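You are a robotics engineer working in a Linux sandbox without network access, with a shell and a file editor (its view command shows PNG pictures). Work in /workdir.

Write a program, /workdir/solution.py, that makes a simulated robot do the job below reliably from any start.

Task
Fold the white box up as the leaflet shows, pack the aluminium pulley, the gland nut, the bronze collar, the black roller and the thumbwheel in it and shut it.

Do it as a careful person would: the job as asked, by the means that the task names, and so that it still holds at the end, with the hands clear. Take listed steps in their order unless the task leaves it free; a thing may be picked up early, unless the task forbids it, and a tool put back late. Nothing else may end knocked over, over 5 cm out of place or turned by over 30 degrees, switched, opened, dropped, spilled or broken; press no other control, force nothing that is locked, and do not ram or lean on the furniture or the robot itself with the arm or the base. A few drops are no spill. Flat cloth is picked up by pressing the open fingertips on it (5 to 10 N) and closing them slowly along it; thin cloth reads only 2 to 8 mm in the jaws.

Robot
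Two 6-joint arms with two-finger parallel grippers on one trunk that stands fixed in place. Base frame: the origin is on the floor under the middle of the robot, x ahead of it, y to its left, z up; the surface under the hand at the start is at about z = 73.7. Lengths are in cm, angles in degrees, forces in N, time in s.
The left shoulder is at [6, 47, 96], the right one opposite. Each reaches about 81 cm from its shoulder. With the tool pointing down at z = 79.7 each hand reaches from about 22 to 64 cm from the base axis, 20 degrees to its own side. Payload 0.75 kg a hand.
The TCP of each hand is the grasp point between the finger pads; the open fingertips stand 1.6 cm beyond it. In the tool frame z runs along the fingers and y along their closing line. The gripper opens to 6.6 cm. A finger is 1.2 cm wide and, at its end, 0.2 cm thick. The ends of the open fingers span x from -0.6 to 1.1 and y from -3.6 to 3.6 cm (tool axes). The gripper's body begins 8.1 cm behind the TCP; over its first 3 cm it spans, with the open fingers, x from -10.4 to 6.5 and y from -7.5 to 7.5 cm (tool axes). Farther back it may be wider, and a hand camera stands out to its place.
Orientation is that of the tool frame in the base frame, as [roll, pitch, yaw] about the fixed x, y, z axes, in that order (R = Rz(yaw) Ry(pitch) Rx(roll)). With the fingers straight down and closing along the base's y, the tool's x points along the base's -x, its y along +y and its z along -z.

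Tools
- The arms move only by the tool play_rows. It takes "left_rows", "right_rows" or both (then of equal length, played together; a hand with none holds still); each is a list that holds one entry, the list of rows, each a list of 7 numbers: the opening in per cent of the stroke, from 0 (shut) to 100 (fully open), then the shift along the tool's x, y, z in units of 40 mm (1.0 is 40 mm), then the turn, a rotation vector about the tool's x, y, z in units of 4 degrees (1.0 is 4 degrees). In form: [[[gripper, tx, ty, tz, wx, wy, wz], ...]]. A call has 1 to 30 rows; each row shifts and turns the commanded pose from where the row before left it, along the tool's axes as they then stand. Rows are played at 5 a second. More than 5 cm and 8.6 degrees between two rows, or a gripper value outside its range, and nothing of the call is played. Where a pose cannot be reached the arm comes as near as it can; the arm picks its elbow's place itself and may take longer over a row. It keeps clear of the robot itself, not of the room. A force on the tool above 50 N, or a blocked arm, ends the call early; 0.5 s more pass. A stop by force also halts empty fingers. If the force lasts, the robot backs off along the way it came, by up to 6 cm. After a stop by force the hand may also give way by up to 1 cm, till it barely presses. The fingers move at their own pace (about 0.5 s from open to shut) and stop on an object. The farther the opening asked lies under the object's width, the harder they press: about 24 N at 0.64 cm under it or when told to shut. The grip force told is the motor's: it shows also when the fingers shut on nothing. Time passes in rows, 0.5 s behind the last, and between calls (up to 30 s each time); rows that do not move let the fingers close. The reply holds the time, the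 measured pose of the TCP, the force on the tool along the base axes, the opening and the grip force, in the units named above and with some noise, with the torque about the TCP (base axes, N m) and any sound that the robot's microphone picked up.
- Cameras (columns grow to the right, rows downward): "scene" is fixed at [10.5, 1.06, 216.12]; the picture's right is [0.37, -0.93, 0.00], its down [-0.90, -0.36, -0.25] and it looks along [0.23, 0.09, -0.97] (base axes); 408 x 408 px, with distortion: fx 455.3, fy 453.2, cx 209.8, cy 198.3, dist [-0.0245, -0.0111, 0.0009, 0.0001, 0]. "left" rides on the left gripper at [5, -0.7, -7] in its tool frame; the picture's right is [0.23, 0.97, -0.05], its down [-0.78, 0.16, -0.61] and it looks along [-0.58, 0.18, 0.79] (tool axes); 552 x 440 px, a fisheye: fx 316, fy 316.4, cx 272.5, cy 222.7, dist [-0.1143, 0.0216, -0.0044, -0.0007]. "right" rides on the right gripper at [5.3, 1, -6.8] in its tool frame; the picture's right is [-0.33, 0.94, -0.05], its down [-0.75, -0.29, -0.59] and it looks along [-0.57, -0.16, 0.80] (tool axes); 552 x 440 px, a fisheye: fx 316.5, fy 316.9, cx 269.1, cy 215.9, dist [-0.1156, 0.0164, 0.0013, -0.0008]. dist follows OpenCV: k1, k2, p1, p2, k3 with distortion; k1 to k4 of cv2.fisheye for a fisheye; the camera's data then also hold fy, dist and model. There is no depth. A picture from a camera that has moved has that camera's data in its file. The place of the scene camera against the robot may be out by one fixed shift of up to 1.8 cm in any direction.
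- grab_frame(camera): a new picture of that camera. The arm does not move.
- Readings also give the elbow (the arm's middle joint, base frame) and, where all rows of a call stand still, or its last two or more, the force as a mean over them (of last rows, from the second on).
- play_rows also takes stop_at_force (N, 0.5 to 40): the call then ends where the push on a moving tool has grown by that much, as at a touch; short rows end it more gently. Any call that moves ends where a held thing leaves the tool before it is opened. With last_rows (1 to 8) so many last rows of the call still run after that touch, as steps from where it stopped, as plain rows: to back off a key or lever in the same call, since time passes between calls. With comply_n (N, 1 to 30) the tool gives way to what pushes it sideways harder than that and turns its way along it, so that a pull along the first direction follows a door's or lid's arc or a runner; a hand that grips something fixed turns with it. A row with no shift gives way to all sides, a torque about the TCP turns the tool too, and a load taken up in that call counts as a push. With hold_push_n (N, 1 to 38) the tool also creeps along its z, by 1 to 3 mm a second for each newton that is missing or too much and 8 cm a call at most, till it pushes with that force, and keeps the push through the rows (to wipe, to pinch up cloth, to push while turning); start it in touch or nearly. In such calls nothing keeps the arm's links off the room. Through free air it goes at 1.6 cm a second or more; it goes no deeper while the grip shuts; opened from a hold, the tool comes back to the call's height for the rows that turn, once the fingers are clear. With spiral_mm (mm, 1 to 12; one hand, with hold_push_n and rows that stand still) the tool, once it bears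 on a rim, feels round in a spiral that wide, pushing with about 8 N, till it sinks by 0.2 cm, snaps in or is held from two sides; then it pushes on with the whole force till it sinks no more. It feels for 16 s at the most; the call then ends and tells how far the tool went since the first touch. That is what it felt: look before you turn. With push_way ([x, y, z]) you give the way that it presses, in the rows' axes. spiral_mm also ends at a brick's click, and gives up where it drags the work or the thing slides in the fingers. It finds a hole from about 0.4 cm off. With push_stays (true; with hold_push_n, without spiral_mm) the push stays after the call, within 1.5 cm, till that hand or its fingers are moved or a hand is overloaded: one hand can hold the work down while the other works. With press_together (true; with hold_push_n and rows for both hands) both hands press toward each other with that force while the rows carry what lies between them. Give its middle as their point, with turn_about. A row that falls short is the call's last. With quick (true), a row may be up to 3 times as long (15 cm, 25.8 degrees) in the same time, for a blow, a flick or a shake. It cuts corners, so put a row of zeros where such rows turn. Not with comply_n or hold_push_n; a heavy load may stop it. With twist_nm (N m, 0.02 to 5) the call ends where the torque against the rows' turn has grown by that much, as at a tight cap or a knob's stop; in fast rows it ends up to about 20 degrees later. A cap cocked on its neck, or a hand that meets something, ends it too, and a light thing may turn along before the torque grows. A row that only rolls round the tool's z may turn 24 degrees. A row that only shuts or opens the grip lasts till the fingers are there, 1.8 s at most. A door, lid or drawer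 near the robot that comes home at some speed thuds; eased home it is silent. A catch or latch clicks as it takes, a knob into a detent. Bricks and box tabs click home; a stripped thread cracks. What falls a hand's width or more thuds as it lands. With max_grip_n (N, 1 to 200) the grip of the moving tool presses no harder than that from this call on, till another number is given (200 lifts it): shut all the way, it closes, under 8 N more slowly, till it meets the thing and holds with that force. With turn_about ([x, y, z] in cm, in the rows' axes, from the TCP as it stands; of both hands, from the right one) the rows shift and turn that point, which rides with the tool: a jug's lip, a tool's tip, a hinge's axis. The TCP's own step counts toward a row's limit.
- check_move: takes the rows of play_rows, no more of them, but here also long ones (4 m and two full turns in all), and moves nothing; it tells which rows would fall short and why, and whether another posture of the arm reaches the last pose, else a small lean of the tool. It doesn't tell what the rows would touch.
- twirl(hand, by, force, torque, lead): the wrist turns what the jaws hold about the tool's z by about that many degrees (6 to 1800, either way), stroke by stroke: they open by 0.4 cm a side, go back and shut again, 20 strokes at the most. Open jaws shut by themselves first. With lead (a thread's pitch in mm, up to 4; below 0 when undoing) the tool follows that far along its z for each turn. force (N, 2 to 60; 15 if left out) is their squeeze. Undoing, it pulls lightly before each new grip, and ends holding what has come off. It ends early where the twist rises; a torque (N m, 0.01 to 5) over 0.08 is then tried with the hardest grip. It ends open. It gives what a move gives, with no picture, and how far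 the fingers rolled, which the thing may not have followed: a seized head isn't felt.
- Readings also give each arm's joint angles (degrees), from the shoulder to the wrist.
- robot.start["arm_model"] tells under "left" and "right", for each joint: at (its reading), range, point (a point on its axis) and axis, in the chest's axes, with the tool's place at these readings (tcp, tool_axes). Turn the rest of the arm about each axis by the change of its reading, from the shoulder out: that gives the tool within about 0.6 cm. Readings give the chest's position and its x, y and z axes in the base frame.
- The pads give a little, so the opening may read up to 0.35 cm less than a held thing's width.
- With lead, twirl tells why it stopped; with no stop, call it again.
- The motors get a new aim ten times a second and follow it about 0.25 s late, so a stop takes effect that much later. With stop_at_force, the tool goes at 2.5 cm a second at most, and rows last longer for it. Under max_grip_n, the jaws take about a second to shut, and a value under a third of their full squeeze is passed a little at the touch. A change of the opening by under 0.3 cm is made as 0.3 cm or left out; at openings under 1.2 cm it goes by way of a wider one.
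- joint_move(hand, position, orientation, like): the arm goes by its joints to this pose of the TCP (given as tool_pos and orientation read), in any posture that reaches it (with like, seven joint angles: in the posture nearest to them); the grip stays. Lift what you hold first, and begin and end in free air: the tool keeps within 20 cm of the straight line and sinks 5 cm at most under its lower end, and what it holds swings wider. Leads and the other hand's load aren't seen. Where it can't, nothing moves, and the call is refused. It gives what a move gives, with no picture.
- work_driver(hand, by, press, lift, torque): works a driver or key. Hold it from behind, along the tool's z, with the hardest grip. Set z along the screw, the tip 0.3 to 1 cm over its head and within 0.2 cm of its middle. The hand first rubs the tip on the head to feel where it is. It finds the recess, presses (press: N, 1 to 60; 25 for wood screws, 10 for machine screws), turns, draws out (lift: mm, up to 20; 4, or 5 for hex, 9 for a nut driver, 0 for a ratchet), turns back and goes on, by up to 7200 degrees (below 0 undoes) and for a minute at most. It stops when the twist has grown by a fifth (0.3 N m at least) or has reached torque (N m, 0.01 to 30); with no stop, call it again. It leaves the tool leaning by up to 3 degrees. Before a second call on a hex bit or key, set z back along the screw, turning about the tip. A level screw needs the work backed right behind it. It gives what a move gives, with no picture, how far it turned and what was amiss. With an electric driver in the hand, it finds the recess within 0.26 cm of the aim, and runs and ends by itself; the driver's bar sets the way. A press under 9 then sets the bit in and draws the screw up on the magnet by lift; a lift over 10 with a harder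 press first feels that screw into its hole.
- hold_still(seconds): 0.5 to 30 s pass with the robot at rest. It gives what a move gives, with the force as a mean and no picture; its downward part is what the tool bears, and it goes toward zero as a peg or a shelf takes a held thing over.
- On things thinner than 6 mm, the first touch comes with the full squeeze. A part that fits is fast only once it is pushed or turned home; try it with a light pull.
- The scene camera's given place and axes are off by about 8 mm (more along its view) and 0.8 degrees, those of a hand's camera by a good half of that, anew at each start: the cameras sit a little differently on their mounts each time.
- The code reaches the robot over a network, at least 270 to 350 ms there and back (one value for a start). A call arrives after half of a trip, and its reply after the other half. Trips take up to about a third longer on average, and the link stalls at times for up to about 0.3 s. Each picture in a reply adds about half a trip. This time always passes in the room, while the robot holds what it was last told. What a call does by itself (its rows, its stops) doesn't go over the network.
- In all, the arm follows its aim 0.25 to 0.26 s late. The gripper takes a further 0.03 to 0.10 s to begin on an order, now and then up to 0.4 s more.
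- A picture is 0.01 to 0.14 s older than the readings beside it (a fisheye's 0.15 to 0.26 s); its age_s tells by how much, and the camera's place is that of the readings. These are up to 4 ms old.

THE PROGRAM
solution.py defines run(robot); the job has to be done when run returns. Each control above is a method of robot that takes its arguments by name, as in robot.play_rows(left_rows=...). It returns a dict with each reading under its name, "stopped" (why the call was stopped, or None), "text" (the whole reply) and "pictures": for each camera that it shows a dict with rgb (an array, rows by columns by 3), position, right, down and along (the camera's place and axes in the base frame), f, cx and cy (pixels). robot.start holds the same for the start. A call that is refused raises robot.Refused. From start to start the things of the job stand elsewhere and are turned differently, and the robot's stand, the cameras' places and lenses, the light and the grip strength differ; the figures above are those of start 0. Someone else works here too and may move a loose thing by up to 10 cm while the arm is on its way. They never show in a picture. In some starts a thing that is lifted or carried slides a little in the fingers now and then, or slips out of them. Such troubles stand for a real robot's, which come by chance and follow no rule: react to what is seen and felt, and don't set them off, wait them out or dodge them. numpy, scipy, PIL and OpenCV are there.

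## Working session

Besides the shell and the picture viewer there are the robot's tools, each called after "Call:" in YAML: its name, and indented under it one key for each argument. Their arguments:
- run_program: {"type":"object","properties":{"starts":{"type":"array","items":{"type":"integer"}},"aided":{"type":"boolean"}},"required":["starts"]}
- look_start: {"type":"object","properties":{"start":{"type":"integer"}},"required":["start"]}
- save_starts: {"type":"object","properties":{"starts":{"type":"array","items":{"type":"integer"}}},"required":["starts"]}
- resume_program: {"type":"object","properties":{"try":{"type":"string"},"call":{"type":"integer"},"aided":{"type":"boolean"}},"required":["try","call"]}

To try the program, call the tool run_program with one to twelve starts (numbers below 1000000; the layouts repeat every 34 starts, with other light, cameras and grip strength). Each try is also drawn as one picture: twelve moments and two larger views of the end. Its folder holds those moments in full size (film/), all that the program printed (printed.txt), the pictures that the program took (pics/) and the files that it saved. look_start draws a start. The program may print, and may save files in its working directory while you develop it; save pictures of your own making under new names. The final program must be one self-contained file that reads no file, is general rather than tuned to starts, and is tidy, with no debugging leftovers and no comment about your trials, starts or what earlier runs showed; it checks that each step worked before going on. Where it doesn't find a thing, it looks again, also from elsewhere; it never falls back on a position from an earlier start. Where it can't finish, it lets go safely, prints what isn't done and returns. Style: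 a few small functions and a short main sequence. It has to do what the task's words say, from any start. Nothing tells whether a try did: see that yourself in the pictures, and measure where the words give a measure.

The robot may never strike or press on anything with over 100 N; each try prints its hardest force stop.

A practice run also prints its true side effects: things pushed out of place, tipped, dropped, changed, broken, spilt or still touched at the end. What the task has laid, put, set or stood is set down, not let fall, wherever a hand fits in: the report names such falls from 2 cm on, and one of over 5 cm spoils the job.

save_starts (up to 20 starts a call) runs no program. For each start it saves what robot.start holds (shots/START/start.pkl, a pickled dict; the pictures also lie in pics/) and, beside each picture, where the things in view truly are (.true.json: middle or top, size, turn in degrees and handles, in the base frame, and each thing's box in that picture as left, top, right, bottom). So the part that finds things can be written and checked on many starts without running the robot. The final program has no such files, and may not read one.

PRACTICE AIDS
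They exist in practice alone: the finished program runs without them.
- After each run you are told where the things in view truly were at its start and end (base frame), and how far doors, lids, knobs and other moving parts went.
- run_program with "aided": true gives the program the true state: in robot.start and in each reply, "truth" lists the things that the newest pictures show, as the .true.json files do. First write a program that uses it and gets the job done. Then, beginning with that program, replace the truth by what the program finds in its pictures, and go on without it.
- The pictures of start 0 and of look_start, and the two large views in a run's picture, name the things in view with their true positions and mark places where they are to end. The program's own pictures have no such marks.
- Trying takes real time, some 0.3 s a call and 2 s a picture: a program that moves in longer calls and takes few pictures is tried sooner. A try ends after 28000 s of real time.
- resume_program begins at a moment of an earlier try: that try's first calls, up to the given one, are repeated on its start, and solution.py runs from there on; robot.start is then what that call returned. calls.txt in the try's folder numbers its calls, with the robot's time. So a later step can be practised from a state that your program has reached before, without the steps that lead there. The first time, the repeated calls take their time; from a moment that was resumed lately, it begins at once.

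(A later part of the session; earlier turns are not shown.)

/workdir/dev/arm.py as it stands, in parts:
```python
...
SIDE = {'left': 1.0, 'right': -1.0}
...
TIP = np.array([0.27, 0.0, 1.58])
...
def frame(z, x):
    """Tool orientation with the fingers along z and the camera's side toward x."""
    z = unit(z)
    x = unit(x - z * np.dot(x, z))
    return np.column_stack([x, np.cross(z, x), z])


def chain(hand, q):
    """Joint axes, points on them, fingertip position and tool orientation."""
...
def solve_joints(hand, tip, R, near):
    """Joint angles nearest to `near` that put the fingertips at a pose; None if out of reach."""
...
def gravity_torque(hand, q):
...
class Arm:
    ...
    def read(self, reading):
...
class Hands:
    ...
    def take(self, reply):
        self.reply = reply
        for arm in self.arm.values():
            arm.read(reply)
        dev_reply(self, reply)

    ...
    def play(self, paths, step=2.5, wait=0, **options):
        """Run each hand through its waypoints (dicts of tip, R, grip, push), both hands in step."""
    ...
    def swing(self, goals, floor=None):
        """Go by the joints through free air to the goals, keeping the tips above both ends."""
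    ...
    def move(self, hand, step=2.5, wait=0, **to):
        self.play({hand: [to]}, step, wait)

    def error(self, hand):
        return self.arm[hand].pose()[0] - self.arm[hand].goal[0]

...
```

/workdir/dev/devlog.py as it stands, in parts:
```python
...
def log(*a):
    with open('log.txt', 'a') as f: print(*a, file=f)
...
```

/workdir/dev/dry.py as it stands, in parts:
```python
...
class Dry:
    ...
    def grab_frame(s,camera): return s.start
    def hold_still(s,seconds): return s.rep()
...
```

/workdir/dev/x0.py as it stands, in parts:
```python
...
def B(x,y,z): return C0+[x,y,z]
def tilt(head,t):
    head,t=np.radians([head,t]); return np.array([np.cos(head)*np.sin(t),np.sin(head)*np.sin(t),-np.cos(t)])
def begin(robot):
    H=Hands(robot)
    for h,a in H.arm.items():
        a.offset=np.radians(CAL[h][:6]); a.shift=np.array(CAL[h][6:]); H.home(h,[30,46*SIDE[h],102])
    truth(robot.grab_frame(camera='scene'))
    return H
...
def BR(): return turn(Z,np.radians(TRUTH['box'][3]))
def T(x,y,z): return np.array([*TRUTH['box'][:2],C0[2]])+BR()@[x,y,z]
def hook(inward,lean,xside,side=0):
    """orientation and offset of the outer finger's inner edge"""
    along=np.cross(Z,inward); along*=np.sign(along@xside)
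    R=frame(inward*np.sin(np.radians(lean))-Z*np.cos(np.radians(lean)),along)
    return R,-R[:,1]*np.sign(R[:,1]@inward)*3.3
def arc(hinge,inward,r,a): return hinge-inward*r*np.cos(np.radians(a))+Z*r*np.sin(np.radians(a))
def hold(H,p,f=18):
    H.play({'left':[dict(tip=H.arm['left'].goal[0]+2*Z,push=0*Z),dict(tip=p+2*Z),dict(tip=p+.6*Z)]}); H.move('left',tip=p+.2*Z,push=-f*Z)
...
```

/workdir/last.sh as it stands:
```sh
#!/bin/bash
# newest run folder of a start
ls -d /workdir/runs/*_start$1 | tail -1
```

View /workdir/runs/010_start10/film.png

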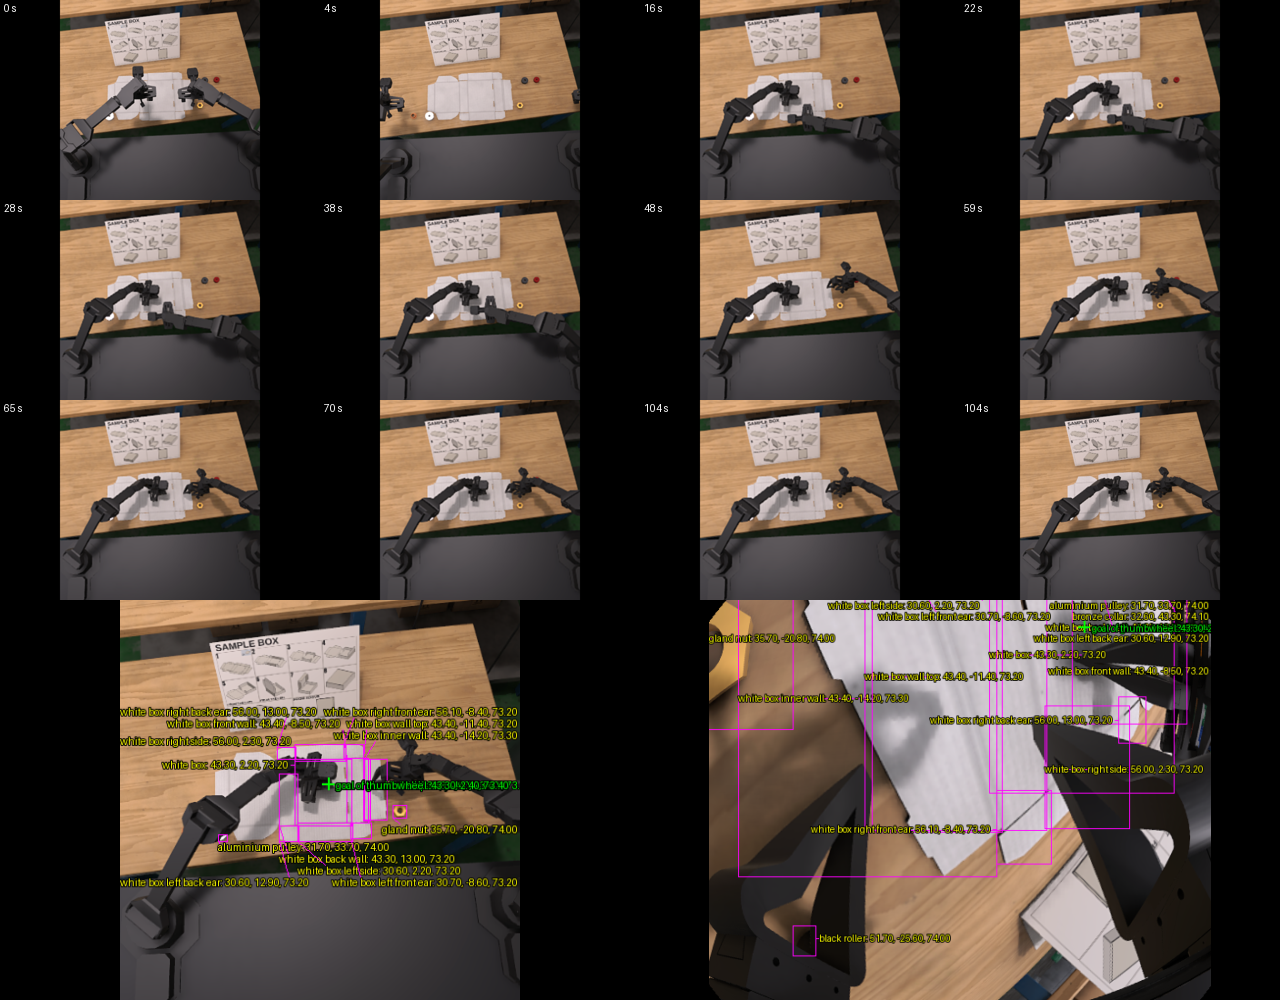

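```bash
cd /workdir && tail -32 runs/010_start10/log.txt; cat tmp/t5.py; cat tmp/t4.py | head -60
```

```text
32 r[-12.51 -3.26 1.56] e[0.06 0.07 0.14] F[1 3 3] w6.6  
33 r[-12.57 -3.34 0.88] e[-0.09 -0.02 -0.04] F[-5 -11 4] w6.6  
35 l[-1.60 1.81 0.51] e[0.40 -0.19 0.31] F[6 0 16] w0.0 r[-11.54 -3.59 0.91] e[0.23 -0.28 -0.02] F[-15 -14 4] w6.6 box=(43.7, 2.1, 73.2, 1.0, 0) 
36 l[-1.43 1.92 0.52] e[0.57 -0.08 0.32] F[6 -0 15] w0.0 r[-11.16 -3.82 1.21] e[0.62 -0.51 -0.22] F[-7 1 -7] w6.6 box=(44.0, 2.3, 73.2, 2.0, 0) Ls=3 
38 l[-1.71 1.79 0.51] e[0.29 -0.21 0.31] F[5 0 16] w0.0 r[-8.42 -4.94 2.62] e[3.36 -1.63 0.39] F[-0 -1 -5] w6.6 box=(43.8, 2.1, 73.2, 2.0, 0) 
40 l[-1.79 1.77 0.54] e[0.21 -0.23 0.34] F[0 0 18] w0.0 r[-12.86 -3.20 2.29] e[-0.09 0.13 0.07] F[6 13 -6] w6.6 box=(43.7, 2.1, 73.2, 2.0, 0) 
42 r[-12.83 -3.34 5.38] e[-0.06 -0.01 0.15] F[0 -1 -6] w6.6  
48 r[1.25 -17.49 7.91] e[0.15 -0.11 0.02] F[10 5 -5] w6.6  
50 l[0.64 -3.05 0.76] e[0.14 0.05 0.16] F[-10 8 5] w0.0 box=(43.1, 2.6, 73.2, 1.0, 0) 
52 l[0.68 -3.18 0.53] e[0.17 -0.09 0.33] F[-5 6 19] w0.0 box=(43.2, 2.4, 73.2, 0.0, 0) 
pry F 4
54 r[0.01 -16.78 2.39] e[0.11 -0.03 0.10] F[-5 -3 5] w6.6  
55 r[0.01 -16.82 1.84] e[0.11 -0.18 -0.01] F[-5 -4 4] w6.6  
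56 l[0.69 -3.16 0.54] e[0.19 -0.06 0.34] F[-3 5 19] w0.0 r[-0.17 -15.92 1.83] e[-0.07 0.03 -0.02] F[-9 -8 5] w6.6  
58 r[-0.50 -15.24 2.56] e[-0.40 0.70 0.21] F[6 4 -7] w6.6  
59 r[-0.42 -15.26 3.46] e[-0.32 0.69 0.31] F[9 5 -8] w6.6  
61 l[0.73 -3.23 0.53] e[0.23 -0.13 0.33] F[2 -1 17] w0.0 r[0.06 -17.07 3.21] e[0.16 -0.13 0.06] F[10 5 -6] w6.6  
pry F 7
62 r[-0.11 -16.73 2.38] e[-0.01 0.02 0.09] F[-7 -4 4] w6.6 box=(43.2, 2.3, 73.2, 0.0, 0) 
63 r[-0.16 -16.81 1.82] e[-0.06 -0.16 -0.03] F[-9 -6 8] w6.6  
65 l[0.79 -3.22 0.52] e[0.29 -0.12 0.32] F[3 3 17] w0.0 r[-0.15 -15.97 1.83] e[-0.05 -0.02 -0.02] F[-10 -12 6] w6.6 box=(43.3, 2.4, 73.2, 0.0, 0) 
66 r[-0.15 -15.94 2.27] e[-0.05 0.01 -0.08] F[8 -3 -9] w6.6 box=(43.3, 2.4, 73.2, 0.0, 0) T=1 F=2 
68 l[0.81 -3.32 0.53] e[0.30 -0.22 0.33] F[2 2 15] w0.0 r[-1.25 -14.67 3.42] e[-1.15 1.27 0.27] F[0 0 -6] w6.6 box=(43.3, 2.3, 73.2, 0.0, 0) T=1 I=1 
69 l[0.80 -3.33 0.55] e[0.30 -0.23 0.35] F[-4 2 16] w0.0 r[0.03 -16.98 3.26] e[0.13 -0.03 0.11] F[10 6 -6] w6.6  
pry F 10
70 r[0.14 -17.04 2.42] e[0.14 -0.20 0.13] F[-8 -4 4] w6.6  
72 r[0.08 -16.84 1.82] e[0.08 -0.09 -0.03] F[-8 -6 5] w6.6  
73 l[0.78 -3.29 0.53] e[0.28 -0.19 0.33] F[-5 7 16] w0.0 r[-0.68 -14.99 1.89] e[-0.68 1.05 0.03] F[-4 -6 3] w6.6 box=(43.3, 2.3, 73.2, 0.0, 0) T=2 I=2 F=5 
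75 r[-0.87 -14.69 2.61] e[-0.87 1.35 0.25] F[6 1 -9] w6.6 box=(43.3, 2.3, 73.2, 0.0, 0) T=4 I=4 F=8 
76 r[-0.91 -14.55 3.48] e[-0.91 1.50 0.32] F[8 5 -10] w6.6 box=(43.3, 2.3, 73.2, 0.0, 0) T=6 I=5 F=11 
78 l[0.80 -3.36 0.54] e[0.30 -0.27 0.34] F[2 -1 16] w0.0 r[0.12 -17.12 3.24] e[0.12 -0.08 0.09] F[10 6 -7] w6.6 box=(43.3, 2.2, 73.2, 0.0, 0) T=1 I=1 
104  
from t2 import *
import os
from scipy.sparse import lil_matrix
# model: x+ corner, x- corner, y0, z0, thick, A(dx,dy), C(dx,dy)
M0=np.array([0.72,-0.25,0,1.6,0.12,0.3,0.42,-0.35,0.08])
def fpts(M,w):
    P=[];T=[]
    a=np.array([M[0],M[2],M[3]]);b=np.array([M[1],M[2],M[3]]);dA=np.array([M[5],M[6],-1]);dC=np.array([M[7],M[8],-1])
    for t in np.linspace(0.15,2.6,16): P.append(a+[0,M[4],0]+dA*t);T.append(-dA)
    for t in np.linspace(0.15,0.85,8): P.append(a+(b-a)*t);T.append(b-a)
    for t in np.linspace(0.2,4.5,22): P.append(b+dC*t);T.append(dC)
    P=np.array(P)+[0,w/2,0];T=np.array(T)
    return np.r_[P,P*[1,-1,1]],np.r_[T,-T*[1,-1,1]]
def place(c,x): c.p=c.p0+x[:3]; c.R=Rot.from_rotvec(np.radians(x[3:])).as_matrix()@c.R0
def match(c,M,reach):
    P,T=fpts(M,c.w); uv=c.project(P); t=c.project(P+T*.02)-uv; t/=np.linalg.norm(t,axis=1)[:,None]; n=np.c_[-t[:,1],t[:,0]]
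    s=np.arange(-reach-4,reach+4.1,.5); S=(uv[:,None]+n[:,None]*s[None,:,None]).astype(np.float32)
    B=cv2.remap(c.g,S[...,0],S[...,1],cv2.INTER_LINEAR); g=B[:,9:-7]-B[:,7:-9]; sc=g/(B[:,2:-14]+15)*(B[:,2:-14]<85)
    j=sc.argmax(1);i=np.arange(len(j));jj=np.clip(j,1,g.shape[1]-2);a,b,cc=g[i,jj-1],g[i,jj],g[i,jj+1]
    off=s[8:-8][jj]+np.clip(.25*(a-cc)/np.minimum(a-2*b+cc,-1e-6),-.5,.5)
    return (sc[i,j]>0.15)&(j==jj),uv+n*off[:,None],n
G=[]
def mk(r,h,pic):
    p,R=pose(r,h);c=Cam(pic);c.p0=R.T@(c.p-p);c.R0=R.T@c.R;c.w=r[h+'_width'];c.g=cv2.GaussianBlur(c.rgb.astype(np.float32).max(2),(0,0),.7);return c
for s in (0,2,10):
    for h in SIGN:
        g=[]
        for w in (6.59,3.3): g+=[mk(o[2],h,o[4]) for o in out if o[0]==s and o[1]==h and abs(o[2][h+'_width']-w)<0.5][:3]
        G.append(g)
for s in sorted(map(int,os.listdir('shots'))):
    st=pickle.load(open(f'shots/{s}/start.pkl','rb'))
    for h in SIGN:
        if s not in(0,2,10): G.append([mk(st,h,st['pictures'][h])])
print('given mounts',np.mean([g[0].p0 for g in G[::2]],0),np.std([g[0].p0 for g in G[::2]],0),np.mean([g[0].p0 for g in G[1::2]],0),np.std([g[0].R0[:,2] for g in G[1::2]],0),np.std([g[0].f for g in G],0))
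M=M0.copy();X=np.zeros((len(G),6))
for it,reach in enumerate((25,20,12,8,4,2)):
    D=[]
    for g,x in zip(G,X):
        for c in g: place(c,x)
        D.append([match(c,M,reach) for c in g])
    def res(k,v):
        r=[]
        for c,(good,m,n) in zip(G[k],D[k]):
            place(c,v[9:]); r.append(np.sum((c.project(fpts(v[:9],c.w)[0])-m)*n,1)[good])
        return np.concatenate(r)
    for _ in range(4):
        n=9+6*len(G);H=np.zeros((n,n));gr=np.zeros(n);allr=[]
        for k in range(len(G)):
            v=np.r_[M,X[k]];r=res(k,v);J=np.array([(res(k,v+e*1e-4)-r)/1e-4 for e in np.eye(15)]).T;cs=reach/5;w=1/(cs**2+r**2);ix=np.r_[0:9,9+6*k:15+6*k]
            H[np.ix_(ix,ix)]+=J.T@(J*w[:,None]);gr[ix]+=J.T@(w*r);allr.append(r)
        pw=np.r_[[1/.3**2]*9,np.tile([1/.25**2]*3+[1/.3**2]*3,len(G))]; d=-np.linalg.solve(H+np.diag(pw),gr+pw*np.r_[M-M0,X.ravel()]); M+=d[:9];X+=d[9:].reshape(-1,6)
    print(M.round(3).tolist(),np.median(np.abs(np.concatenate(allr))))
print(X[:6],X.std(0),np.abs(X).max(0))
pickle.dump((M,X[:6]),open('tmp/mount.pkl','wb'))
from t2 import *
rows=[]
for s in (0,2,10):
  row=[]
  for h in SIGN:
    for wid in (6.59,0):
        O=[o for o in out if o[0]==s and o[1]==h and abs(o[2][h+'_width']-wid)<0.5]
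        im=np.percentile([o[4]['rgb'] for o in O],80,axis=0); o=O[0]; p,R=pose(o[2],h); cam=Cam(o[4]); w=o[2][h+'_width']
        if s==0: print(sorted(set(o[2][h+'_width'] for o in out if o[0]==s and o[1]==h)))
        for sg in ((-1,1) if wid else (1,)):
            uv=cam.project(np.array([[-.35,sg*w/2,1.6],[.85,sg*w/2,1.6]])@R.T+p); c=uv.mean(0).astype(int)
            crop=cv2.resize((255*(im[c[1]-35:c[1]+35,c[0]-30:c[0]+30,::-1]/255)**.5).astype(np.uint8),None,fx=4,fy=4,interpolation=cv2.INTER_CUBIC)
            for u in uv: cv2.circle(crop,tuple(((u-c+[30.5,35.5])*4).astype(int)),3,(0,0,255),-1)
            row.append(crop)
  rows.append(np.hstack(row))
cv2.imwrite('tmp/a.png',np.vstack(rows))
```

```bash
cd /workdir && cat > dev/e5.py <<'EOF'
def wedge(H,edge,inw,lean,xside,F=10):
    h='right'; inward=BR()@inw; R,f=hook(inward,lean,xside); e=T(*edge,0); z0=(-.15+.19*np.sin(np.radians(lean)))*Z
    log('wedge')
    H.play({h:[dict(tip=e-inward*.8+2*Z-f,R=R,grip=100,push=0*Z),dict(tip=e-inward*.8+.4*Z-f)]})
    H.move(h,tip=e-inward*.7+z0-f,push=-2.5*Z)
    for F in (3,5,7,9,11,13):
        H.play({h:[dict(tip=e+z0-f,push=-2*Z+inward*F)],'left':[dict(push=-18*Z-inward*F*.5)]},step=.3)
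        if H.error(h)@inward>0.5: break
    H.play({h:[dict(tip=e+inward*1.5+z0-f,push=-1*Z+inward*3)],'left':[dict(push=-18*Z)]},step=.3)
    return e,inward,R,f
def run(robot):
    H=begin(robot); h='right'
    R,f=hook(X,35,-Y)
    H.swing({'left':dict(tip=B(-1,5,4),R=frame(tilt(-100,42),-Y*0+X*.0+tilt(80,90)),grip=0),'right':dict(tip=B(-16,-4,4)-f,R=R)})
    hold(H,T(1,2,0))
    e,inward,R,f=wedge(H,(-15.27,-3),X,35,-Y)
    hinge=e+inward*5.1; a0=0; r=3.6
    for a in (30,60,90,120,140):
        log('fold',a)
        P=[]
        for t in np.linspace(a0,a,10):
            R,f=hook(inward,35-min(t,60)*.3,-Y); P.append(dict(tip=arc(hinge,inward,r,t)-f,R=R,push=0*Z))
        H.play({h:P},wait=2); robot.grab_frame(camera='left'); a0=max(0,a-90); P=[]
        for t in np.linspace(a,a0,8):
            R,f=hook(inward,35-min(t,60)*.3,-Y); P.append(dict(tip=arc(hinge,inward,r,t)-f,R=R))
        H.play({h:P}); H.take(robot.hold_still(seconds=3)); H.take(robot.hold_still(seconds=10))
EOF
cat dev/arm.py dev/devlog.py dev/x0.py dev/e5.py > solution.py && python dev/dry.py
```

```text
ok 17
```

Call:
run_program:
  starts: [10]
  aided: true

```text
start 10: the program ran to its end; ended at 123 s after 35 calls; force stops 0; side effects: sample box is still touched; picture: runs/011_start10/film.png
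truly, at the start (base frame, cm): white box middle [43.3, 2.2, 73.2], turned 0.0 degrees; aluminium pulley middle [31.8, 33.6, 74.0], turned -11.0 degrees; white box inside top [43.3, 2.4, 73.4], turned 0.0 degrees; gland nut middle [35.7, -20.8, 74.0], turned 179.0 degrees; bronze collar middle [32.6, 43.3, 74.1], turned -45.0 degrees; black roller middle [51.7, -25.6, 74.0], turned 5.0 degrees; thumbwheel middle [51.8, -33.1, 73.9], turned -58.0 degrees; white box left front ear middle [30.5, -8.5, 73.2], turned to -0.0 degrees (shut 90.0, open 0.0); white box wall top middle [43.2, -11.4, 73.2], turned to -0.0 degrees (shut 90.0, open 0.0); white box inner wall middle [43.2, -14.2, 73.2], turned to -0.0 degrees (shut 90.0, open 0.0); white box front wall middle [43.2, -8.5, 73.2], turned to -0.0 degrees (shut 90.0, open 0.0); white box left side middle [30.6, 2.3, 73.2], turned to 0.0 degrees (shut 90.0, open 0.0); white box left back ear middle [30.7, 13.0, 73.2], turned to 0.0 degrees (shut 90.0, open 0.0); white box left lid wing middle [31.8, 23.5, 73.2], turned to 0.0 degrees (shut 90.0, open 0.0); white box back wall middle [43.4, 12.9, 73.2], turned to -0.0 degrees (shut 90.0, open 0.0); white box lid middle [43.4, 23.1, 73.2], turned to 0.0 degrees (shut 90.0, open 0.0)
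truly, at the end (base frame, cm): white box middle [43.4, 2.1, 73.2], turned 0.0 degrees; aluminium pulley middle [31.8, 33.6, 74.0], turned -11.0 degrees; white box inside top [43.4, 2.2, 73.4], turned 0.0 degrees; gland nut middle [35.7, -20.8, 74.0], turned 179.0 degrees; bronze collar middle [32.6, 43.3, 74.1], turned -45.0 degrees; black roller middle [51.7, -25.6, 74.0], turned 5.0 degrees; thumbwheel middle [51.8, -33.1, 73.9], turned -58.0 degrees; white box back wall middle [43.5, 12.8, 73.2], turned to 0.0 degrees (shut 90.0, open 0.0); white box left side middle [30.7, 2.2, 73.2], turned to 0.0 degrees (shut 90.0, open 0.0); white box left front ear middle [30.6, -8.6, 73.2], turned to -0.0 degrees (shut 90.0, open 0.0); white box right side middle [56.1, 2.0, 73.2], turned to 0.0 degrees (shut 90.0, open 0.0); white box front wall middle [43.3, -8.7, 73.2], turned to -0.0 degrees (shut 90.0, open 0.0); white box right back ear middle [56.2, 12.6, 73.2], turned to 0.0 degrees (shut 90.0, open 0.0); white box left back ear middle [30.8, 12.8, 73.2], turned to 0.0 degrees (shut 90.0, open 0.0); white box wall top middle [43.3, -11.6, 73.2], turned to -0.0 degrees (shut 90.0, open 0.0); white box right front ear middle [56.0, -8.8, 73.2], turned to -0.0 degrees (shut 90.0, open 0.0)
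truly, parts that move: white box left front ear turns from 90 (shut) to 0 (open) degrees: -0 at the start, -0 to -0 on the way, -0 at the end; white box wall top turns from 90 (shut) to 0 (open) degrees: -0 at the start, -0 to -0 on the way, -0 at the end; white box inner wall turns from 90 (shut) to 0 (open) degrees: -0 at the start, -0 to -0 on the way, 0 at the end; white box front wall turns from 90 (shut) to 0 (open) degrees: -0 at the start, -0 to -0 on the way, -0 at the end; white box left side turns from 90 (shut) to 0 (open) degrees: 0 at the start, 0 to 0 on the way, 0 at the end; white box left back ear turns from 90 (shut) to 0 (open) degrees: 0 at the start, 0 to 0 on the way, 0 at the end; white box left lid wing turns from 90 (shut) to 0 (open) degrees: 0 at the start, 0 to 0 on the way, 0 at the end; white box back wall turns from 90 (shut) to 0 (open) degrees: -0 at the start, -0 to -0 on the way, 0 at the end
```

```bash
cd /workdir && cat $(./last.sh 10)/log.txt
```

```text
2 l[-14.05 43.58 26.69] e[-3.10 32.03 -3.51] F[7 -2 2] w6.6 r[-10.46 -14.31 24.70] e[0.07 -0.00 -0.01] F[2 3 1] w6.6 box=(43.3, 2.2, 73.2, 0.0, 0) 
4 l[-14.07 43.59 26.66] e[-0.02 0.00 -0.03] F[7 -2 2] w6.6 r[-13.43 -48.31 26.69] e[-2.90 -34.00 1.99] F[7 1 4] w6.6  
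10 l[-0.94 4.96 4.08] e[0.06 -0.04 0.08] F[-7 5 5] w0.0 r[-13.49 -3.77 5.91] e[-0.19 0.23 0.01] F[-3 -11 3] w6.6  
12 l[1.06 1.88 0.65] e[0.06 -0.12 0.05] F[-9 6 5] w0.0  
14 l[1.23 1.79 0.54] e[0.23 -0.21 0.34] F[-2 2 19] w0.0  
wedge
14 r[-13.26 -3.23 4.93] e[0.11 -0.23 2.64] F[-2 -11 4] w6.6   right hand out of reach, approached as far as the arm can: row 1 (row 1: the arm would meet the robot's body; short by 1.0 cm and 
16 r[-13.24 -3.41 4.11] e[0.02 -0.41 2.25] F[-3 -10 4] w6.6  
17 l[1.25 1.77 0.54] e[0.25 -0.23 0.34] F[0 1 18] w0.0 r[-11.83 -3.72 4.19] e[0.74 -0.72 2.34] F[-4 -11 2] w6.6 box=(43.3, 2.1, 73.2, 0.0, 0) 
19 l[1.28 1.74 0.52] e[0.28 -0.26 0.32] F[4 -2 17] w0.0 r[-10.35 -3.65 4.31] e[0.72 -0.65 2.46] F[-5 -11 4] w6.6 box=(43.4, 2.1, 73.2, 0.0, 0) 
fold 30
22 r[-10.16 -3.36 5.78] e[0.17 -0.36 2.54] F[-1 -1 -6] w6.6  
25 r[-11.03 -3.36 4.46] e[0.04 -0.36 2.57] F[1 1 5] w6.6  
29  
40  
fold 60
43 r[-8.63 -3.42 6.58] e[0.18 -0.42 2.50] F[-7 -13 2] w6.6  
46 r[-11.05 -3.30 4.46] e[0.02 -0.30 2.57] F[2 2 4] w6.6  
49  
60  
fold 90
64 r[-6.86 -3.42 7.08] e[0.16 -0.42 2.52] F[-7 -14 2] w6.6  
66 r[-11.09 -3.18 4.36] e[-0.02 -0.18 2.47] F[1 2 4] w6.6  
70  
81  
fold 120
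84 r[-5.05 -3.45 6.63] e[0.16 -0.45 2.55] F[-8 -13 2] w6.6  
87 r[-10.39 -3.20 5.74] e[-0.07 -0.20 2.50] F[5 14 -4] w6.6  
91  
102  
fold 140
105 r[-4.09 -3.33 5.77] e[0.16 -0.33 2.49] F[-8 -13 2] w6.6  
108 r[-9.36 -3.18 6.42] e[0.02 -0.18 2.53] F[7 14 -5] w6.6  
112  
123  
```

```bash
cd /workdir && python - <<'EOF'
s=open('dev/e5.py').read()
s=s[:s.index('def run')]+'''
def cycle(H,robot,hinge,inward,lean,xside,r,angles):
    h='right'; a0=0
    def way(a,b):
        P=[]
        for t in np.linspace(a,b,10):
            R,f=hook(inward,lean,xside); P.append(dict(tip=arc(hinge,inward,r,t)-f,R=R,push=0*Z))
        return P
    for a in angles:
        log('fold',a)
        H.play({h:way(a0,a)},wait=2); robot.grab_frame(camera='right'); a0=max(0,a-90)
        H.play({h:way(a,a0)}); H.take(robot.hold_still(seconds=3)); H.take(robot.hold_still(seconds=10))
def run(robot):
    H=begin(robot); h='right'; lean=50
    R,f=hook(Y,lean,-X)
    H.swing({'left':dict(tip=B(-1,5,4),R=frame(tilt(-100,42),-Y*0+X*.0+tilt(80,90)),grip=0),'right':dict(tip=B(-12,-15,4)-f,R=R)})
    robot.grab_frame(camera='right')
    hold(H,T(-7,0,0))
    e,inward,R,f=wedge(H,(-12.3,-13.7),Y,lean,-X)
    cycle(H,robot,e+inward*5.87,inward,lean,-X,4.3,(30,60,90,120,140))
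    H.move(h,tip=H.arm[h].goal[0]-5*Y); H.move(h,tip=H.arm[h].goal[0]+3*Z); H.take(robot.hold_still(seconds=30))
    robot.grab_frame(camera='right')
'''
open('dev/e5.py','w').write(s)
EOF
cat dev/arm.py dev/devlog.py dev/x0.py dev/e5.py > solution.py && python dev/dry.py
```

```text
ok 19
```

Call:
run_program:
  starts: [10]
  aided: true

```text
start 10: the program ran to its end; ended at 165 s after 45 calls; force stops 0; side effects: sample box is still touched; picture: runs/012_start10/film.png
truly, at the start (base frame, cm): white box middle [43.3, 2.2, 73.2], turned 0.0 degrees; aluminium pulley middle [31.8, 33.6, 74.0], turned -11.0 degrees; white box inside top [43.3, 2.4, 73.4], turned 0.0 degrees; gland nut middle [35.7, -20.8, 74.0], turned 179.0 degrees; bronze collar middle [32.6, 43.3, 74.1], turned -45.0 degrees; black roller middle [51.7, -25.6, 74.0], turned 5.0 degrees; thumbwheel middle [51.8, -33.1, 73.9], turned -58.0 degrees; white box left front ear middle [30.5, -8.5, 73.2], turned to -0.0 degrees (shut 90.0, open 0.0); white box wall top middle [43.2, -11.4, 73.2], turned to -0.0 degrees (shut 90.0, open 0.0); white box inner wall middle [43.2, -14.2, 73.2], turned to -0.0 degrees (shut 90.0, open 0.0); white box front wall middle [43.2, -8.5, 73.2], turned to -0.0 degrees (shut 90.0, open 0.0); white box left side middle [30.6, 2.3, 73.2], turned to 0.0 degrees (shut 90.0, open 0.0); white box left back ear middle [30.7, 13.0, 73.2], turned to 0.0 degrees (shut 90.0, open 0.0); white box left lid wing middle [31.8, 23.5, 73.2], turned to 0.0 degrees (shut 90.0, open 0.0); white box back wall middle [43.4, 12.9, 73.2], turned to -0.0 degrees (shut 90.0, open 0.0); white box lid middle [43.4, 23.1, 73.2], turned to 0.0 degrees (shut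 90.0, open 0.0)
truly, at the end (base frame, cm): white box middle [44.0, 1.5, 73.2], turned -10.0 degrees; aluminium pulley middle [31.8, 33.6, 74.0], turned -11.0 degrees; white box inside top [44.0, 1.7, 73.4], turned -10.0 degrees; gland nut middle [35.7, -20.8, 74.0], turned 179.0 degrees; bronze collar middle [32.6, 43.3, 74.1], turned -45.0 degrees; black roller middle [51.7, -25.6, 74.0], turned 5.0 degrees; thumbwheel middle [51.8, -33.1, 73.9], turned -58.0 degrees; white box left side middle [31.4, 3.6, 73.2], turned to 0.0 degrees (shut 90.0, open 0.0); white box left front ear middle [29.6, -7.0, 73.3], turned to 0.4 degrees (shut 90.0, open 0.0); white box left back ear middle [33.2, 14.2, 73.2], turned to 0.0 degrees (shut 90.0, open 0.0); white box back wall middle [45.8, 12.1, 73.2], turned to 0.0 degrees (shut 90.0, open 0.0); white box front wall middle [42.2, -9.1, 73.2], turned to 0.0 degrees (shut 90.0, open 0.0); white box inner wall middle [41.2, -14.7, 73.2], turned to 0.0 degrees (shut 90.0, open 0.0); white box wall top middle [41.7, -11.9, 73.2], turned to -0.0 degrees (shut 90.0, open 0.0); white box right side middle [56.5, -0.6, 73.2], turned to 0.0 degrees (shut 90.0, open 0.0); white box left lid wing middle [36.0, 24.4, 73.2], turned to 0.0 degrees (shut 90.0, open 0.0)
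truly, parts that move: white box left front ear turns from 90 (shut) to 0 (open) degrees: -0 at the start, -0 to 15.5 on the way, 0.4 at the end; white box wall top turns from 90 (shut) to 0 (open) degrees: -0 at the start, -0 to -0 on the way, -0 at the end; white box inner wall turns from 90 (shut) to 0 (open) degrees: -0 at the start, -0 to -0 on the way, 0 at the end; white box front wall turns from 90 (shut) to 0 (open) degrees: -0 at the start, -0 to -0 on the way, 0 at the end; white box left side turns from 90 (shut) to 0 (open) degrees: 0 at the start, 0 to 0.1 on the way, 0 at the end; white box left back ear turns from 90 (shut) to 0 (open) degrees: 0 at the start, 0 to 0 on the way, 0 at the end; white box left lid wing turns from 90 (shut) to 0 (open) degrees: 0 at the start, 0 to 0 on the way, 0 at the end; white box back wall turns from 90 (shut) to 0 (open) degrees: -0 at the start, -0 to -0 on the way, 0 at the end
```

```bash
cd /workdir && cat $(./last.sh 10)/log.txt
```

```text
2 l[-14.05 43.58 26.69] e[-3.10 32.03 -3.51] F[7 -2 2] w6.6 r[-10.46 -14.31 24.70] e[0.07 -0.00 -0.01] F[2 3 1] w6.6 box=(43.3, 2.2, 73.2, 0.0, 0) 
4 l[-14.07 43.59 26.66] e[-0.02 0.00 -0.03] F[7 -2 2] w6.6 r[-13.41 -48.28 26.69] e[-2.88 -33.97 1.98] F[7 1 4] w6.6  
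10 l[-0.90 4.97 4.08] e[0.10 -0.03 0.08] F[-8 5 5] w0.0 r[-11.98 -12.81 6.55] e[0.02 0.07 0.03] F[1 1 2] w6.6  
13 l[-6.95 -0.15 0.65] e[0.05 -0.15 0.05] F[-7 7 6] w0.0 r[-12.10 -12.78 6.46] e[-0.10 0.10 -0.07] F[1 0 3] w6.6  
15 l[-6.86 -0.22 0.54] e[0.14 -0.22 0.34] F[-5 4 19] w0.0 box=(43.4, 2.1, 73.2, 0.0, 0) 
wedge
16 r[-12.17 -12.50 2.92] e[0.03 -0.02 -0.01] F[-4 -4 6] w6.6  
17 r[-12.19 -12.47 2.45] e[0.01 -0.09 -0.07] F[-4 -6 9] w6.6  
18 l[-6.84 -0.22 0.54] e[0.16 -0.22 0.34] F[-2 4 18] w0.0 r[-11.98 -11.82 2.47] e[0.22 -0.14 -0.05] F[-4 -9 7] w6.6  
19 l[-6.84 -0.24 0.53] e[0.16 -0.24 0.33] F[-6 9 19] w0.0 r[-12.00 -11.78 2.47] e[0.20 -0.10 -0.05] F[-4 -10 6] w6.6  
21 l[-6.82 -0.22 0.53] e[0.18 -0.22 0.33] F[-4 7 18] w0.0 r[-11.87 -11.73 2.49] e[0.33 -0.05 -0.03] F[-4 -9 7] w6.6 box=(43.4, 2.1, 73.2, -1.0, 0) 
22 l[-6.81 -0.21 0.53] e[0.19 -0.21 0.33] F[-3 9 18] w0.0 r[-12.02 -11.66 2.47] e[0.18 0.02 -0.06] F[-6 -12 7] w6.6 box=(43.4, 2.0, 73.2, -1.0, 0) 
23 l[-6.77 -0.20 0.49] e[0.23 -0.20 0.29] F[-3 9 18] w0.0 r[-12.23 -11.46 2.48] e[-0.03 0.21 -0.04] F[-2 -9 4] w6.6 box=(43.4, 1.8, 73.2, -3.0, 0) 
24 l[-6.70 -0.21 0.50] e[0.30 -0.21 0.30] F[-1 8 18] w0.0 r[-12.33 -11.37 2.48] e[-0.13 0.31 -0.05] F[-4 -11 6] w6.6 box=(43.5, 1.7, 73.2, -5.0, 0) 
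26 l[-6.21 0.15 0.50] e[0.79 0.15 0.30] F[1 3 18] w0.0 r[-11.96 -10.52 2.46] e[0.24 -0.34 -0.07] F[-7 -12 8] w6.6 box=(43.9, 1.5, 73.2, -10.0, 0) 
fold 30
29 l[-6.15 0.24 0.49] e[0.85 0.24 0.29] F[-3 7 20] w0.0 r[-11.87 -10.16 4.22] e[0.33 -0.63 -0.46] F[-1 -7 -7] w6.6 box=(43.9, 1.5, 73.2, -10.0, 0) Lfe=15 
32 r[-11.97 -10.34 2.67] e[0.23 -0.23 0.14] F[-6 -9 12] w6.6 box=(44.0, 1.6, 73.2, -10.0, 0) 
36 l[-6.07 0.30 0.49] e[0.93 0.30 0.29] F[-3 8 20] w0.0  
47  
fold 60
50 r[-12.10 -7.88 6.37] e[0.10 0.08 0.12] F[-2 -3 -5] w6.6  
53 r[-12.11 -9.98 2.75] e[0.09 0.13 0.22] F[-5 -3 8] w6.6  
57  
68  
fold 90
71 r[-12.19 -5.80 6.79] e[0.01 0.01 -0.03] F[-6 -6 3] w6.6  
74 r[-12.08 -9.94 2.76] e[0.12 0.17 0.23] F[-5 -5 9] w6.6  
78  
89  
fold 120
92 r[-12.18 -3.60 6.26] e[0.02 0.06 0.01] F[-6 -8 3] w6.6  
96 r[-12.14 -9.51 4.70] e[0.06 0.02 0.02] F[1 2 4] w6.6  
99  
110 box=(44.0, 1.5, 73.2, -10.0, 0) 
fold 140
113 r[-12.23 -2.45 5.32] e[-0.03 0.06 0.03] F[-5 -8 6] w6.6  
117 r[-12.13 -8.50 5.99] e[0.07 0.07 0.17] F[1 2 4] w6.6  
120 r[-12.18 -8.55 5.90] e[0.02 0.03 0.08] F[0 2 4] w6.6  
131 l[-6.13 0.22 0.53] e[0.87 0.22 0.33] F[-2 6 19] w0.0  
133 r[-12.09 -13.55 5.95] e[0.11 0.03 0.13] F[6 5 -8] w6.6  
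134 r[-12.08 -13.58 8.88] e[0.12 -0.01 0.06] F[5 5 -7] w6.6  
165  
```

```bash
cd /workdir && cat > tmp/id.py <<'EOF'
import pickle,glob,numpy as np
exec(open('dev/arm.py').read())
np.set_printoptions(precision=2,suppress=True,linewidth=200)
def load(p):
    out=[];f=open(p,'rb')
    while True:
        try: out.append(pickle.load(f))
        except EOFError: return out
D=[]
for run in ('010','012'):
    for r in load(f'runs/{run}_start10/rec.pkl')[2:]:
        for h in SIDE:
            a=r[h]; qc=solve_joints(h,*a['cmd'],a['q']); ax,pt,tip,R=chain(h,a['q']); tcp=tip-R@TIP
            tau=np.cross(ax,tcp-pt)@a['F']/100+ax@a['M']
            D.append((qc-a['q'],tau,gravity_torque(h,a['q']),a['lean'],np.full(6,np.linalg.norm(a['push'])),np.full(6,SIDE[h])))
D=np.array(D)
for s in (1,-1):
  for j in range(6):
    d=D[D[:,5,0]==s]; e,tau,g=d[:,0,j],d[:,1,j],d[:,2,j]
    A=np.c_[-tau,-g,np.ones(len(e))]; c=np.linalg.lstsq(A,e,rcond=None)[0]
    print(s,j,'k',round(1/c[0],1),'g',round(c[1]/c[0],2),'off deg',round(np.degrees(c[2]),2),'res deg',np.degrees(np.std(A@c-e)).round(3),'e std',np.degrees(e.std()).round(2),'tau rng',tau.min().round(2),tau.max().round(2))
free=D[(D[:,4,0]==0)&(D[:,5,0]==-1)]
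for j in range(6): print(j,(-free[:,1,j]*free[:,3,j])[:30])
EOF
python tmp/id.py
```

```text
1 0 k 145.9 g 0.0 off deg 0.5 res deg 0.3 e std 0.45 tau rng -2.86 1.48
1 1 k 300.5 g 0.46 off deg 0.23 res deg 0.113 e std 0.41 tau rng -10.47 -0.12
1 2 k 288.7 g 2.9 off deg 1.3 res deg 0.202 e std 0.41 tau rng -6.19 2.72
1 3 k 72.1 g -1.65 off deg 0.56 res deg 0.226 e std 0.49 tau rng -0.45 1.79
1 4 k 303.7 g -1.89 off deg -0.08 res deg 0.243 e std 0.27 tau rng -0.45 2.25
1 5 k -18.6 g -73.28 off deg -0.13 res deg 0.233 e std 0.3 tau rng -0.16 0.11
-1 0 k 95.2 g 0.0 off deg 0.02 res deg 0.508 e std 0.86 tau rng -3.75 3.74
-1 1 k 163.6 g 0.01 off deg -0.84 res deg 0.422 e std 0.77 tau rng -2.92 4.07
-1 2 k 323.5 g 0.56 off deg -0.2 res deg 0.213 e std 0.46 tau rng -3.68 5.93
-1 3 k 146.4 g 4.04 off deg -0.03 res deg 0.307 e std 0.48 tau rng -1.28 1.91
-1 4 k 1144.7 g 14.27 off deg -0.02 res deg 0.211 e std 0.25 tau rng -2.66 3.18
-1 5 k 22.6 g 0.84 off deg 0.08 res deg 0.314 e std 0.4 tau rng -0.17 0.2
0 [ 0.88  0.2   1.01  0.77 -0.6  -0.04 -0.43  0.02 -0.45  0.21 -1.08 -1.22 -0.52 -0.65 -1.29 -0.63 -0.97  0.07 -1.09 -0.92  0.29  0.44  0.06 -0.39  1.19 -0.14 -0.39 -0.41 -0.03  1.09]
1 [-1.09 -0.82 -0.19 -0.73  0.17 -0.97  0.72  2.06  0.55  3.15  1.01  0.95  1.07  1.17  0.89  0.07  0.77 -0.09  1.27  1.26  1.14  1.41  1.22  1.3   4.06  2.76  2.78  2.92  2.87  2.42]
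2 [3.9  3.86 3.37 3.18 3.68 3.32 3.23 1.77 3.32 1.85 2.7  2.86 2.63 1.21 2.82 2.41 2.85 2.66 2.65 2.23 1.12 1.17 0.92 1.22 3.9  2.14 2.03 1.69 2.68 0.64]
3 [ 0.47  0.63  0.32  0.18 -0.31  0.38 -0.33 -0.29 -0.27 -0.25 -0.24 -0.24 -0.29  0.13 -0.44  0.43 -0.52  0.46 -0.44 -0.38  0.26  0.17  0.07  0.34 -0.77  0.5   0.43  0.39 -0.61  0.27]
4 [ 2.48  2.51  2.46  2.46 -2.66  2.34 -2.51 -0.47 -2.46 -0.16 -1.96 -2.05 -1.81  1.12  2.    1.34  1.85  1.46  1.97  1.77 -0.08 -0.03 -0.13 -0.54 -1.43 -0.7  -0.61 -0.66 -0.75 -1.1 ]
5 [ 0.16  0.15  0.18  0.08  0.06  0.06  0.09  0.06  0.09  0.03  0.14  0.16  0.17  0.05  0.02  0.04  0.05  0.05  0.06  0.06  0.04  0.15  0.16  0.04 -0.05  0.19  0.2   0.16  0.05  0.05]
```

```bash
cd /workdir && cat > tmp/id2.py <<'EOF'
import pickle,glob,numpy as np
exec(open('dev/arm.py').read())
np.set_printoptions(precision=2,suppress=True,linewidth=200)
def load(p):
    out=[];f=open(p,'rb')
    while True:
        try: out.append(pickle.load(f))
        except EOFError: return out
D=[]
for run in ('010','012'):
    for r in load(f'runs/{run}_start10/rec.pkl')[1:]:
        for h in SIDE:
            a=r[h]; z=a['pose'][0][2]-73.25-abs(a['pose'][1][2,1])*a['w']/2
            if z>0.9 and r['truth'].get('Lfe',0)<2 and r['truth'].get('F',0)<2: D.append((h,a['q'],solve_joints(h,*a['cmd'],a['q']),a['F'],np.array(a['M'])))
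L=pickle.load(open('runs/005_start10/log.pkl','rb'))
print(len(D),type(L),len(L[1]),L[1][1][2])
for name in ('inv','v','v3','dls.02','dls.05','dls.1','w.1','w.3'):
  for h in ('right',):
    A=[];b=[]
    for hh,q,qc,F,M in D:
        if hh!=h: continue
        ax,pt,tip,R=chain(h,q); tcp=tip-R@TIP; Jv=np.cross(ax,tcp-pt)/100; JT=np.c_[Jv,ax]
        if name=='inv': G=np.linalg.inv(JT)[:3]
        elif name=='v': G=np.linalg.pinv(Jv)
        elif name=='v3': G=np.c_[np.linalg.inv(Jv[:3]),np.zeros((3,3))]
        elif name[0]=='d': l=float(name[3:]); G=np.linalg.solve(JT.T@JT+l*l*np.eye(6),JT.T)[:3]
        else: l=float(name[1:]); J2=JT*[1,1,1,l,l,l]; G=np.linalg.solve(J2.T@J2+.05**2*np.eye(6),J2.T)[:3]
        A.append(np.c_[-G*(qc-q),-G@gravity_torque(h,q)]); b.append(F)
    A=np.vstack(A);b=np.concatenate(b);c=np.linalg.lstsq(A,b,rcond=None)[0]; print(name,h,c,np.std(A@c-b).round(2),b.std().round(2))
for hh,q,qc,F,M in D[:24]: print(hh[0],np.degrees(q).round(),np.degrees(qc-q),F,M)
EOF
python tmp/id2.py
```

```text
41 <class 'tuple'> 37 (array([39.24, 11.12, 86.14]), array([[-0.95,  0.31,  0.07],
       [ 0.22,  0.8 , -0.56],
       [-0.22, -0.52, -0.82]]))
inv right [-35.08  10.33 -12.29  34.23 140.27  35.18  -0.16] 5.19 5.62
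v right [   0.42   21.45   11.68 -519.26  372.93   -0.     -0.02] 5.08 5.62
v3 right [-0.24  1.75 -4.67  0.    0.    0.   -0.16] 5.26 5.62
dls.02 right [-36.12  10.57 -12.54  35.29 143.6   36.24  -0.16] 5.18 5.62
dls.05 right [-41.35  11.81 -13.84  40.71 160.95  41.62  -0.16] 5.17 5.62
dls.1 right [-57.8   16.02 -18.2   58.3  219.81  58.76  -0.19] 5.15 5.62
w.1 right [-102.94   32.88  -25.75   39.83  474.5   134.97   -0.07] 5.09 5.62
w.3 right [-51.81  13.81 -15.37  51.54 189.95  53.82  -0.16] 5.16 5.62
l [  3. -21. 120.   0.  82.   2.] [-0.33 -0.86 -0.02 -0.03 -0.06 -0.02] [ 6.7 -1.6  2.1] [-0.02  0.12  0.07]
r [  3. -21. 120.  -0.  82.   3.] [ 49.49  38.87 -41.35   0.09   2.83  49.13] [7.  1.2 3.5] [ 0.02  0.18 -0.1 ]
l [  34.   41.   95.   63.   44. -112.] [ 0.17 -0.36 -1.03  0.31  0.14 -0.38] [-6.9  5.   4.9] [ 0.07  0.11 -0.04]
r [ 69.  40.  83. -21.  53.  -7.] [ 0.03 -0.59 -0.88 -0.22 -0.16 -0.14] [ -4.5 -11.5   1.9] [-0.02  0.11 -0.18]
r [ 69.  40.  83. -21.  53.  -7.] [ 0.04 -0.68 -0.75 -0.12 -0.16 -0.16] [ -5.9 -11.3   2.6] [-0.06  0.1  -0.18]
r [ 69.  40.  83. -21.  53.  -7.] [ 0.04 -0.68 -0.75 -0.12 -0.16 -0.16] [ -4.2 -11.4   3.6] [-0.04  0.08 -0.2 ]
r [ 66.  45.  79. -22.  51.  -6.] [-0.04 -2.21 -0.46  0.13  0.04 -0.41] [ 2.7  5.7 -5.8] [ 0.11 -0.01  0.01]
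r [ 69.  44.  81. -22.  51.  -5.] [ 0.06 -2.05  0.06  0.02 -0.27  0.26] [ 5.6 13.3 -5.4] [-0.09  0.03  0.03]
r [ 65.  45.  79. -22.  51.  -7.] [ 0.18 -1.98 -0.87 -0.2   0.24 -0.05] [ 1.4  3.1 -5.1] [ 0.13  0.01 -0.09]
r [ 69.  44.  80. -21.  51.  -5.] [ 0.15 -2.   -0.03 -0.15 -0.05  0.56] [ 5.7 12.6 -6.2] [-0.11  0.01  0.06]
r [ 64.  45.  80. -23.  51.  -8.] [ 0.22 -2.11 -0.8  -0.19 -0.26 -0.07] [-0.1 -1.  -5.3] [ 0.11 -0.02 -0.11]
r [ 69.  44.  82. -21.  50.  -6.] [ 0.14 -1.95 -0.24 -0.22  0.04  0.38] [ 5.7 12.6 -5.8] [-0.14  0.11  0.05]
r [ 69.  40.  81. -21.  54.  -8.] [ 0.14 -1.82 -1.21  0.1  -0.02 -0.23] [ 0.  -0.8 -6. ] [ 0.05 -0.06 -0.02]
r [26. 31. 99. 49. 43. -6.] [-0.13 -1.78 -0.16  0.36  0.07  0.32] [10.4  5.1 -5.3] [-0.03 -0.03  0.15]
r [26. 31. 99. 49. 43. -6.] [-0.14 -1.75 -0.15  0.39  0.06  0.25] [10.9  5.1 -5.3] [-0.02 -0.03  0.17]
r [26. 31. 99. 49. 43. -6.] [-0.14 -1.75 -0.15  0.39  0.06  0.25] [ 9.8  6.  -5.4] [-0.03 -0.04  0.18]
r [ 30.  37. 101.  57.  38. -13.] [ 0.28 -1.69 -0.14  0.09  0.25  0.27] [ 8.7  5.2 -7.5] [ 0.02 -0.13 -0.01]
r [ 27.  37. 102.  57.  39. -14.] [ 0.09 -1.93  0.16  0.29 -0.24 -0.24] [10.   5.1 -6.2] [-0.05 -0.08 -0.08]
r [ 31.  37. 101.  57.  38. -13.] [-0.07 -1.66 -0.6   0.08  0.12  0.18] [ 0.2  0.3 -5.9] [-0.02 -0.12 -0.03]
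r [ 28.  36. 102.  57.  38. -14.] [-0.12 -1.79  0.06  0.33  0.04 -0.55] [ 9.7  5.7 -5.8] [-0.06 -0.01 -0.07]
r [ 27.  37. 102.  56.  39. -14.] [-0.06 -1.84  0.14  0.57 -0.13 -0.74] [10.   5.6 -6.9] [-0.09 -0.01 -0.08]
r [ 27.  37. 102.  56.  39. -14.] [-0.04 -1.85  0.14  0.53 -0.22 -0.69] [ 8.6  5.  -6.4] [-0.09 -0.06 -0.12]
l [  3. -21. 120.   0.  82.   2.] [-0.33 -0.86 -0.02 -0.03 -0.06 -0.02] [ 6.7 -1.6  2.1] [-0.02  0.12  0.07]
r [  3. -21. 120.  -0.  82.   3.] [ 49.49  38.87 -41.35   0.09   2.83  49.13] [7.  1.2 3.5] [ 0.02  0.18 -0.1 ]
```

```bash
cd /workdir && sed -i "s/rec.pkl')\[1:\]/rec.pkl')[2:]/; /^for hh,q,qc,F,M in D\[:24\]/d" tmp/id2.py && python tmp/id2.py | tail -8
```

```text
inv right [ 67.54 176.95 156.88 -26.42 -93.9   14.42   0.45] 1.3 5.71
v right [-24.31 221.76 209.83  -8.68 201.39   0.     0.6 ] 2.39 5.71
v3 right [-28.26 181.38 175.42   0.     0.     0.     0.47] 2.09 5.71
dls.02 right [ 66.54 179.43 159.47 -26.29 -93.86  14.92   0.46] 1.3 5.71
dls.05 right [ 62.06 191.81 172.31 -25.01 -93.67  17.45   0.5 ] 1.32 5.71
dls.1 right [ 52.19 230.15 212.1  -14.16 -93.42  25.72   0.61] 1.49 5.71
w.1 right [ -2.28 206.94 201.04  23.87  40.72  36.16   0.52] 1.69 5.71
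w.3 right [ 51.54 194.79 177.85 -24.77 -88.65  20.12   0.5 ] 1.37 5.71
```

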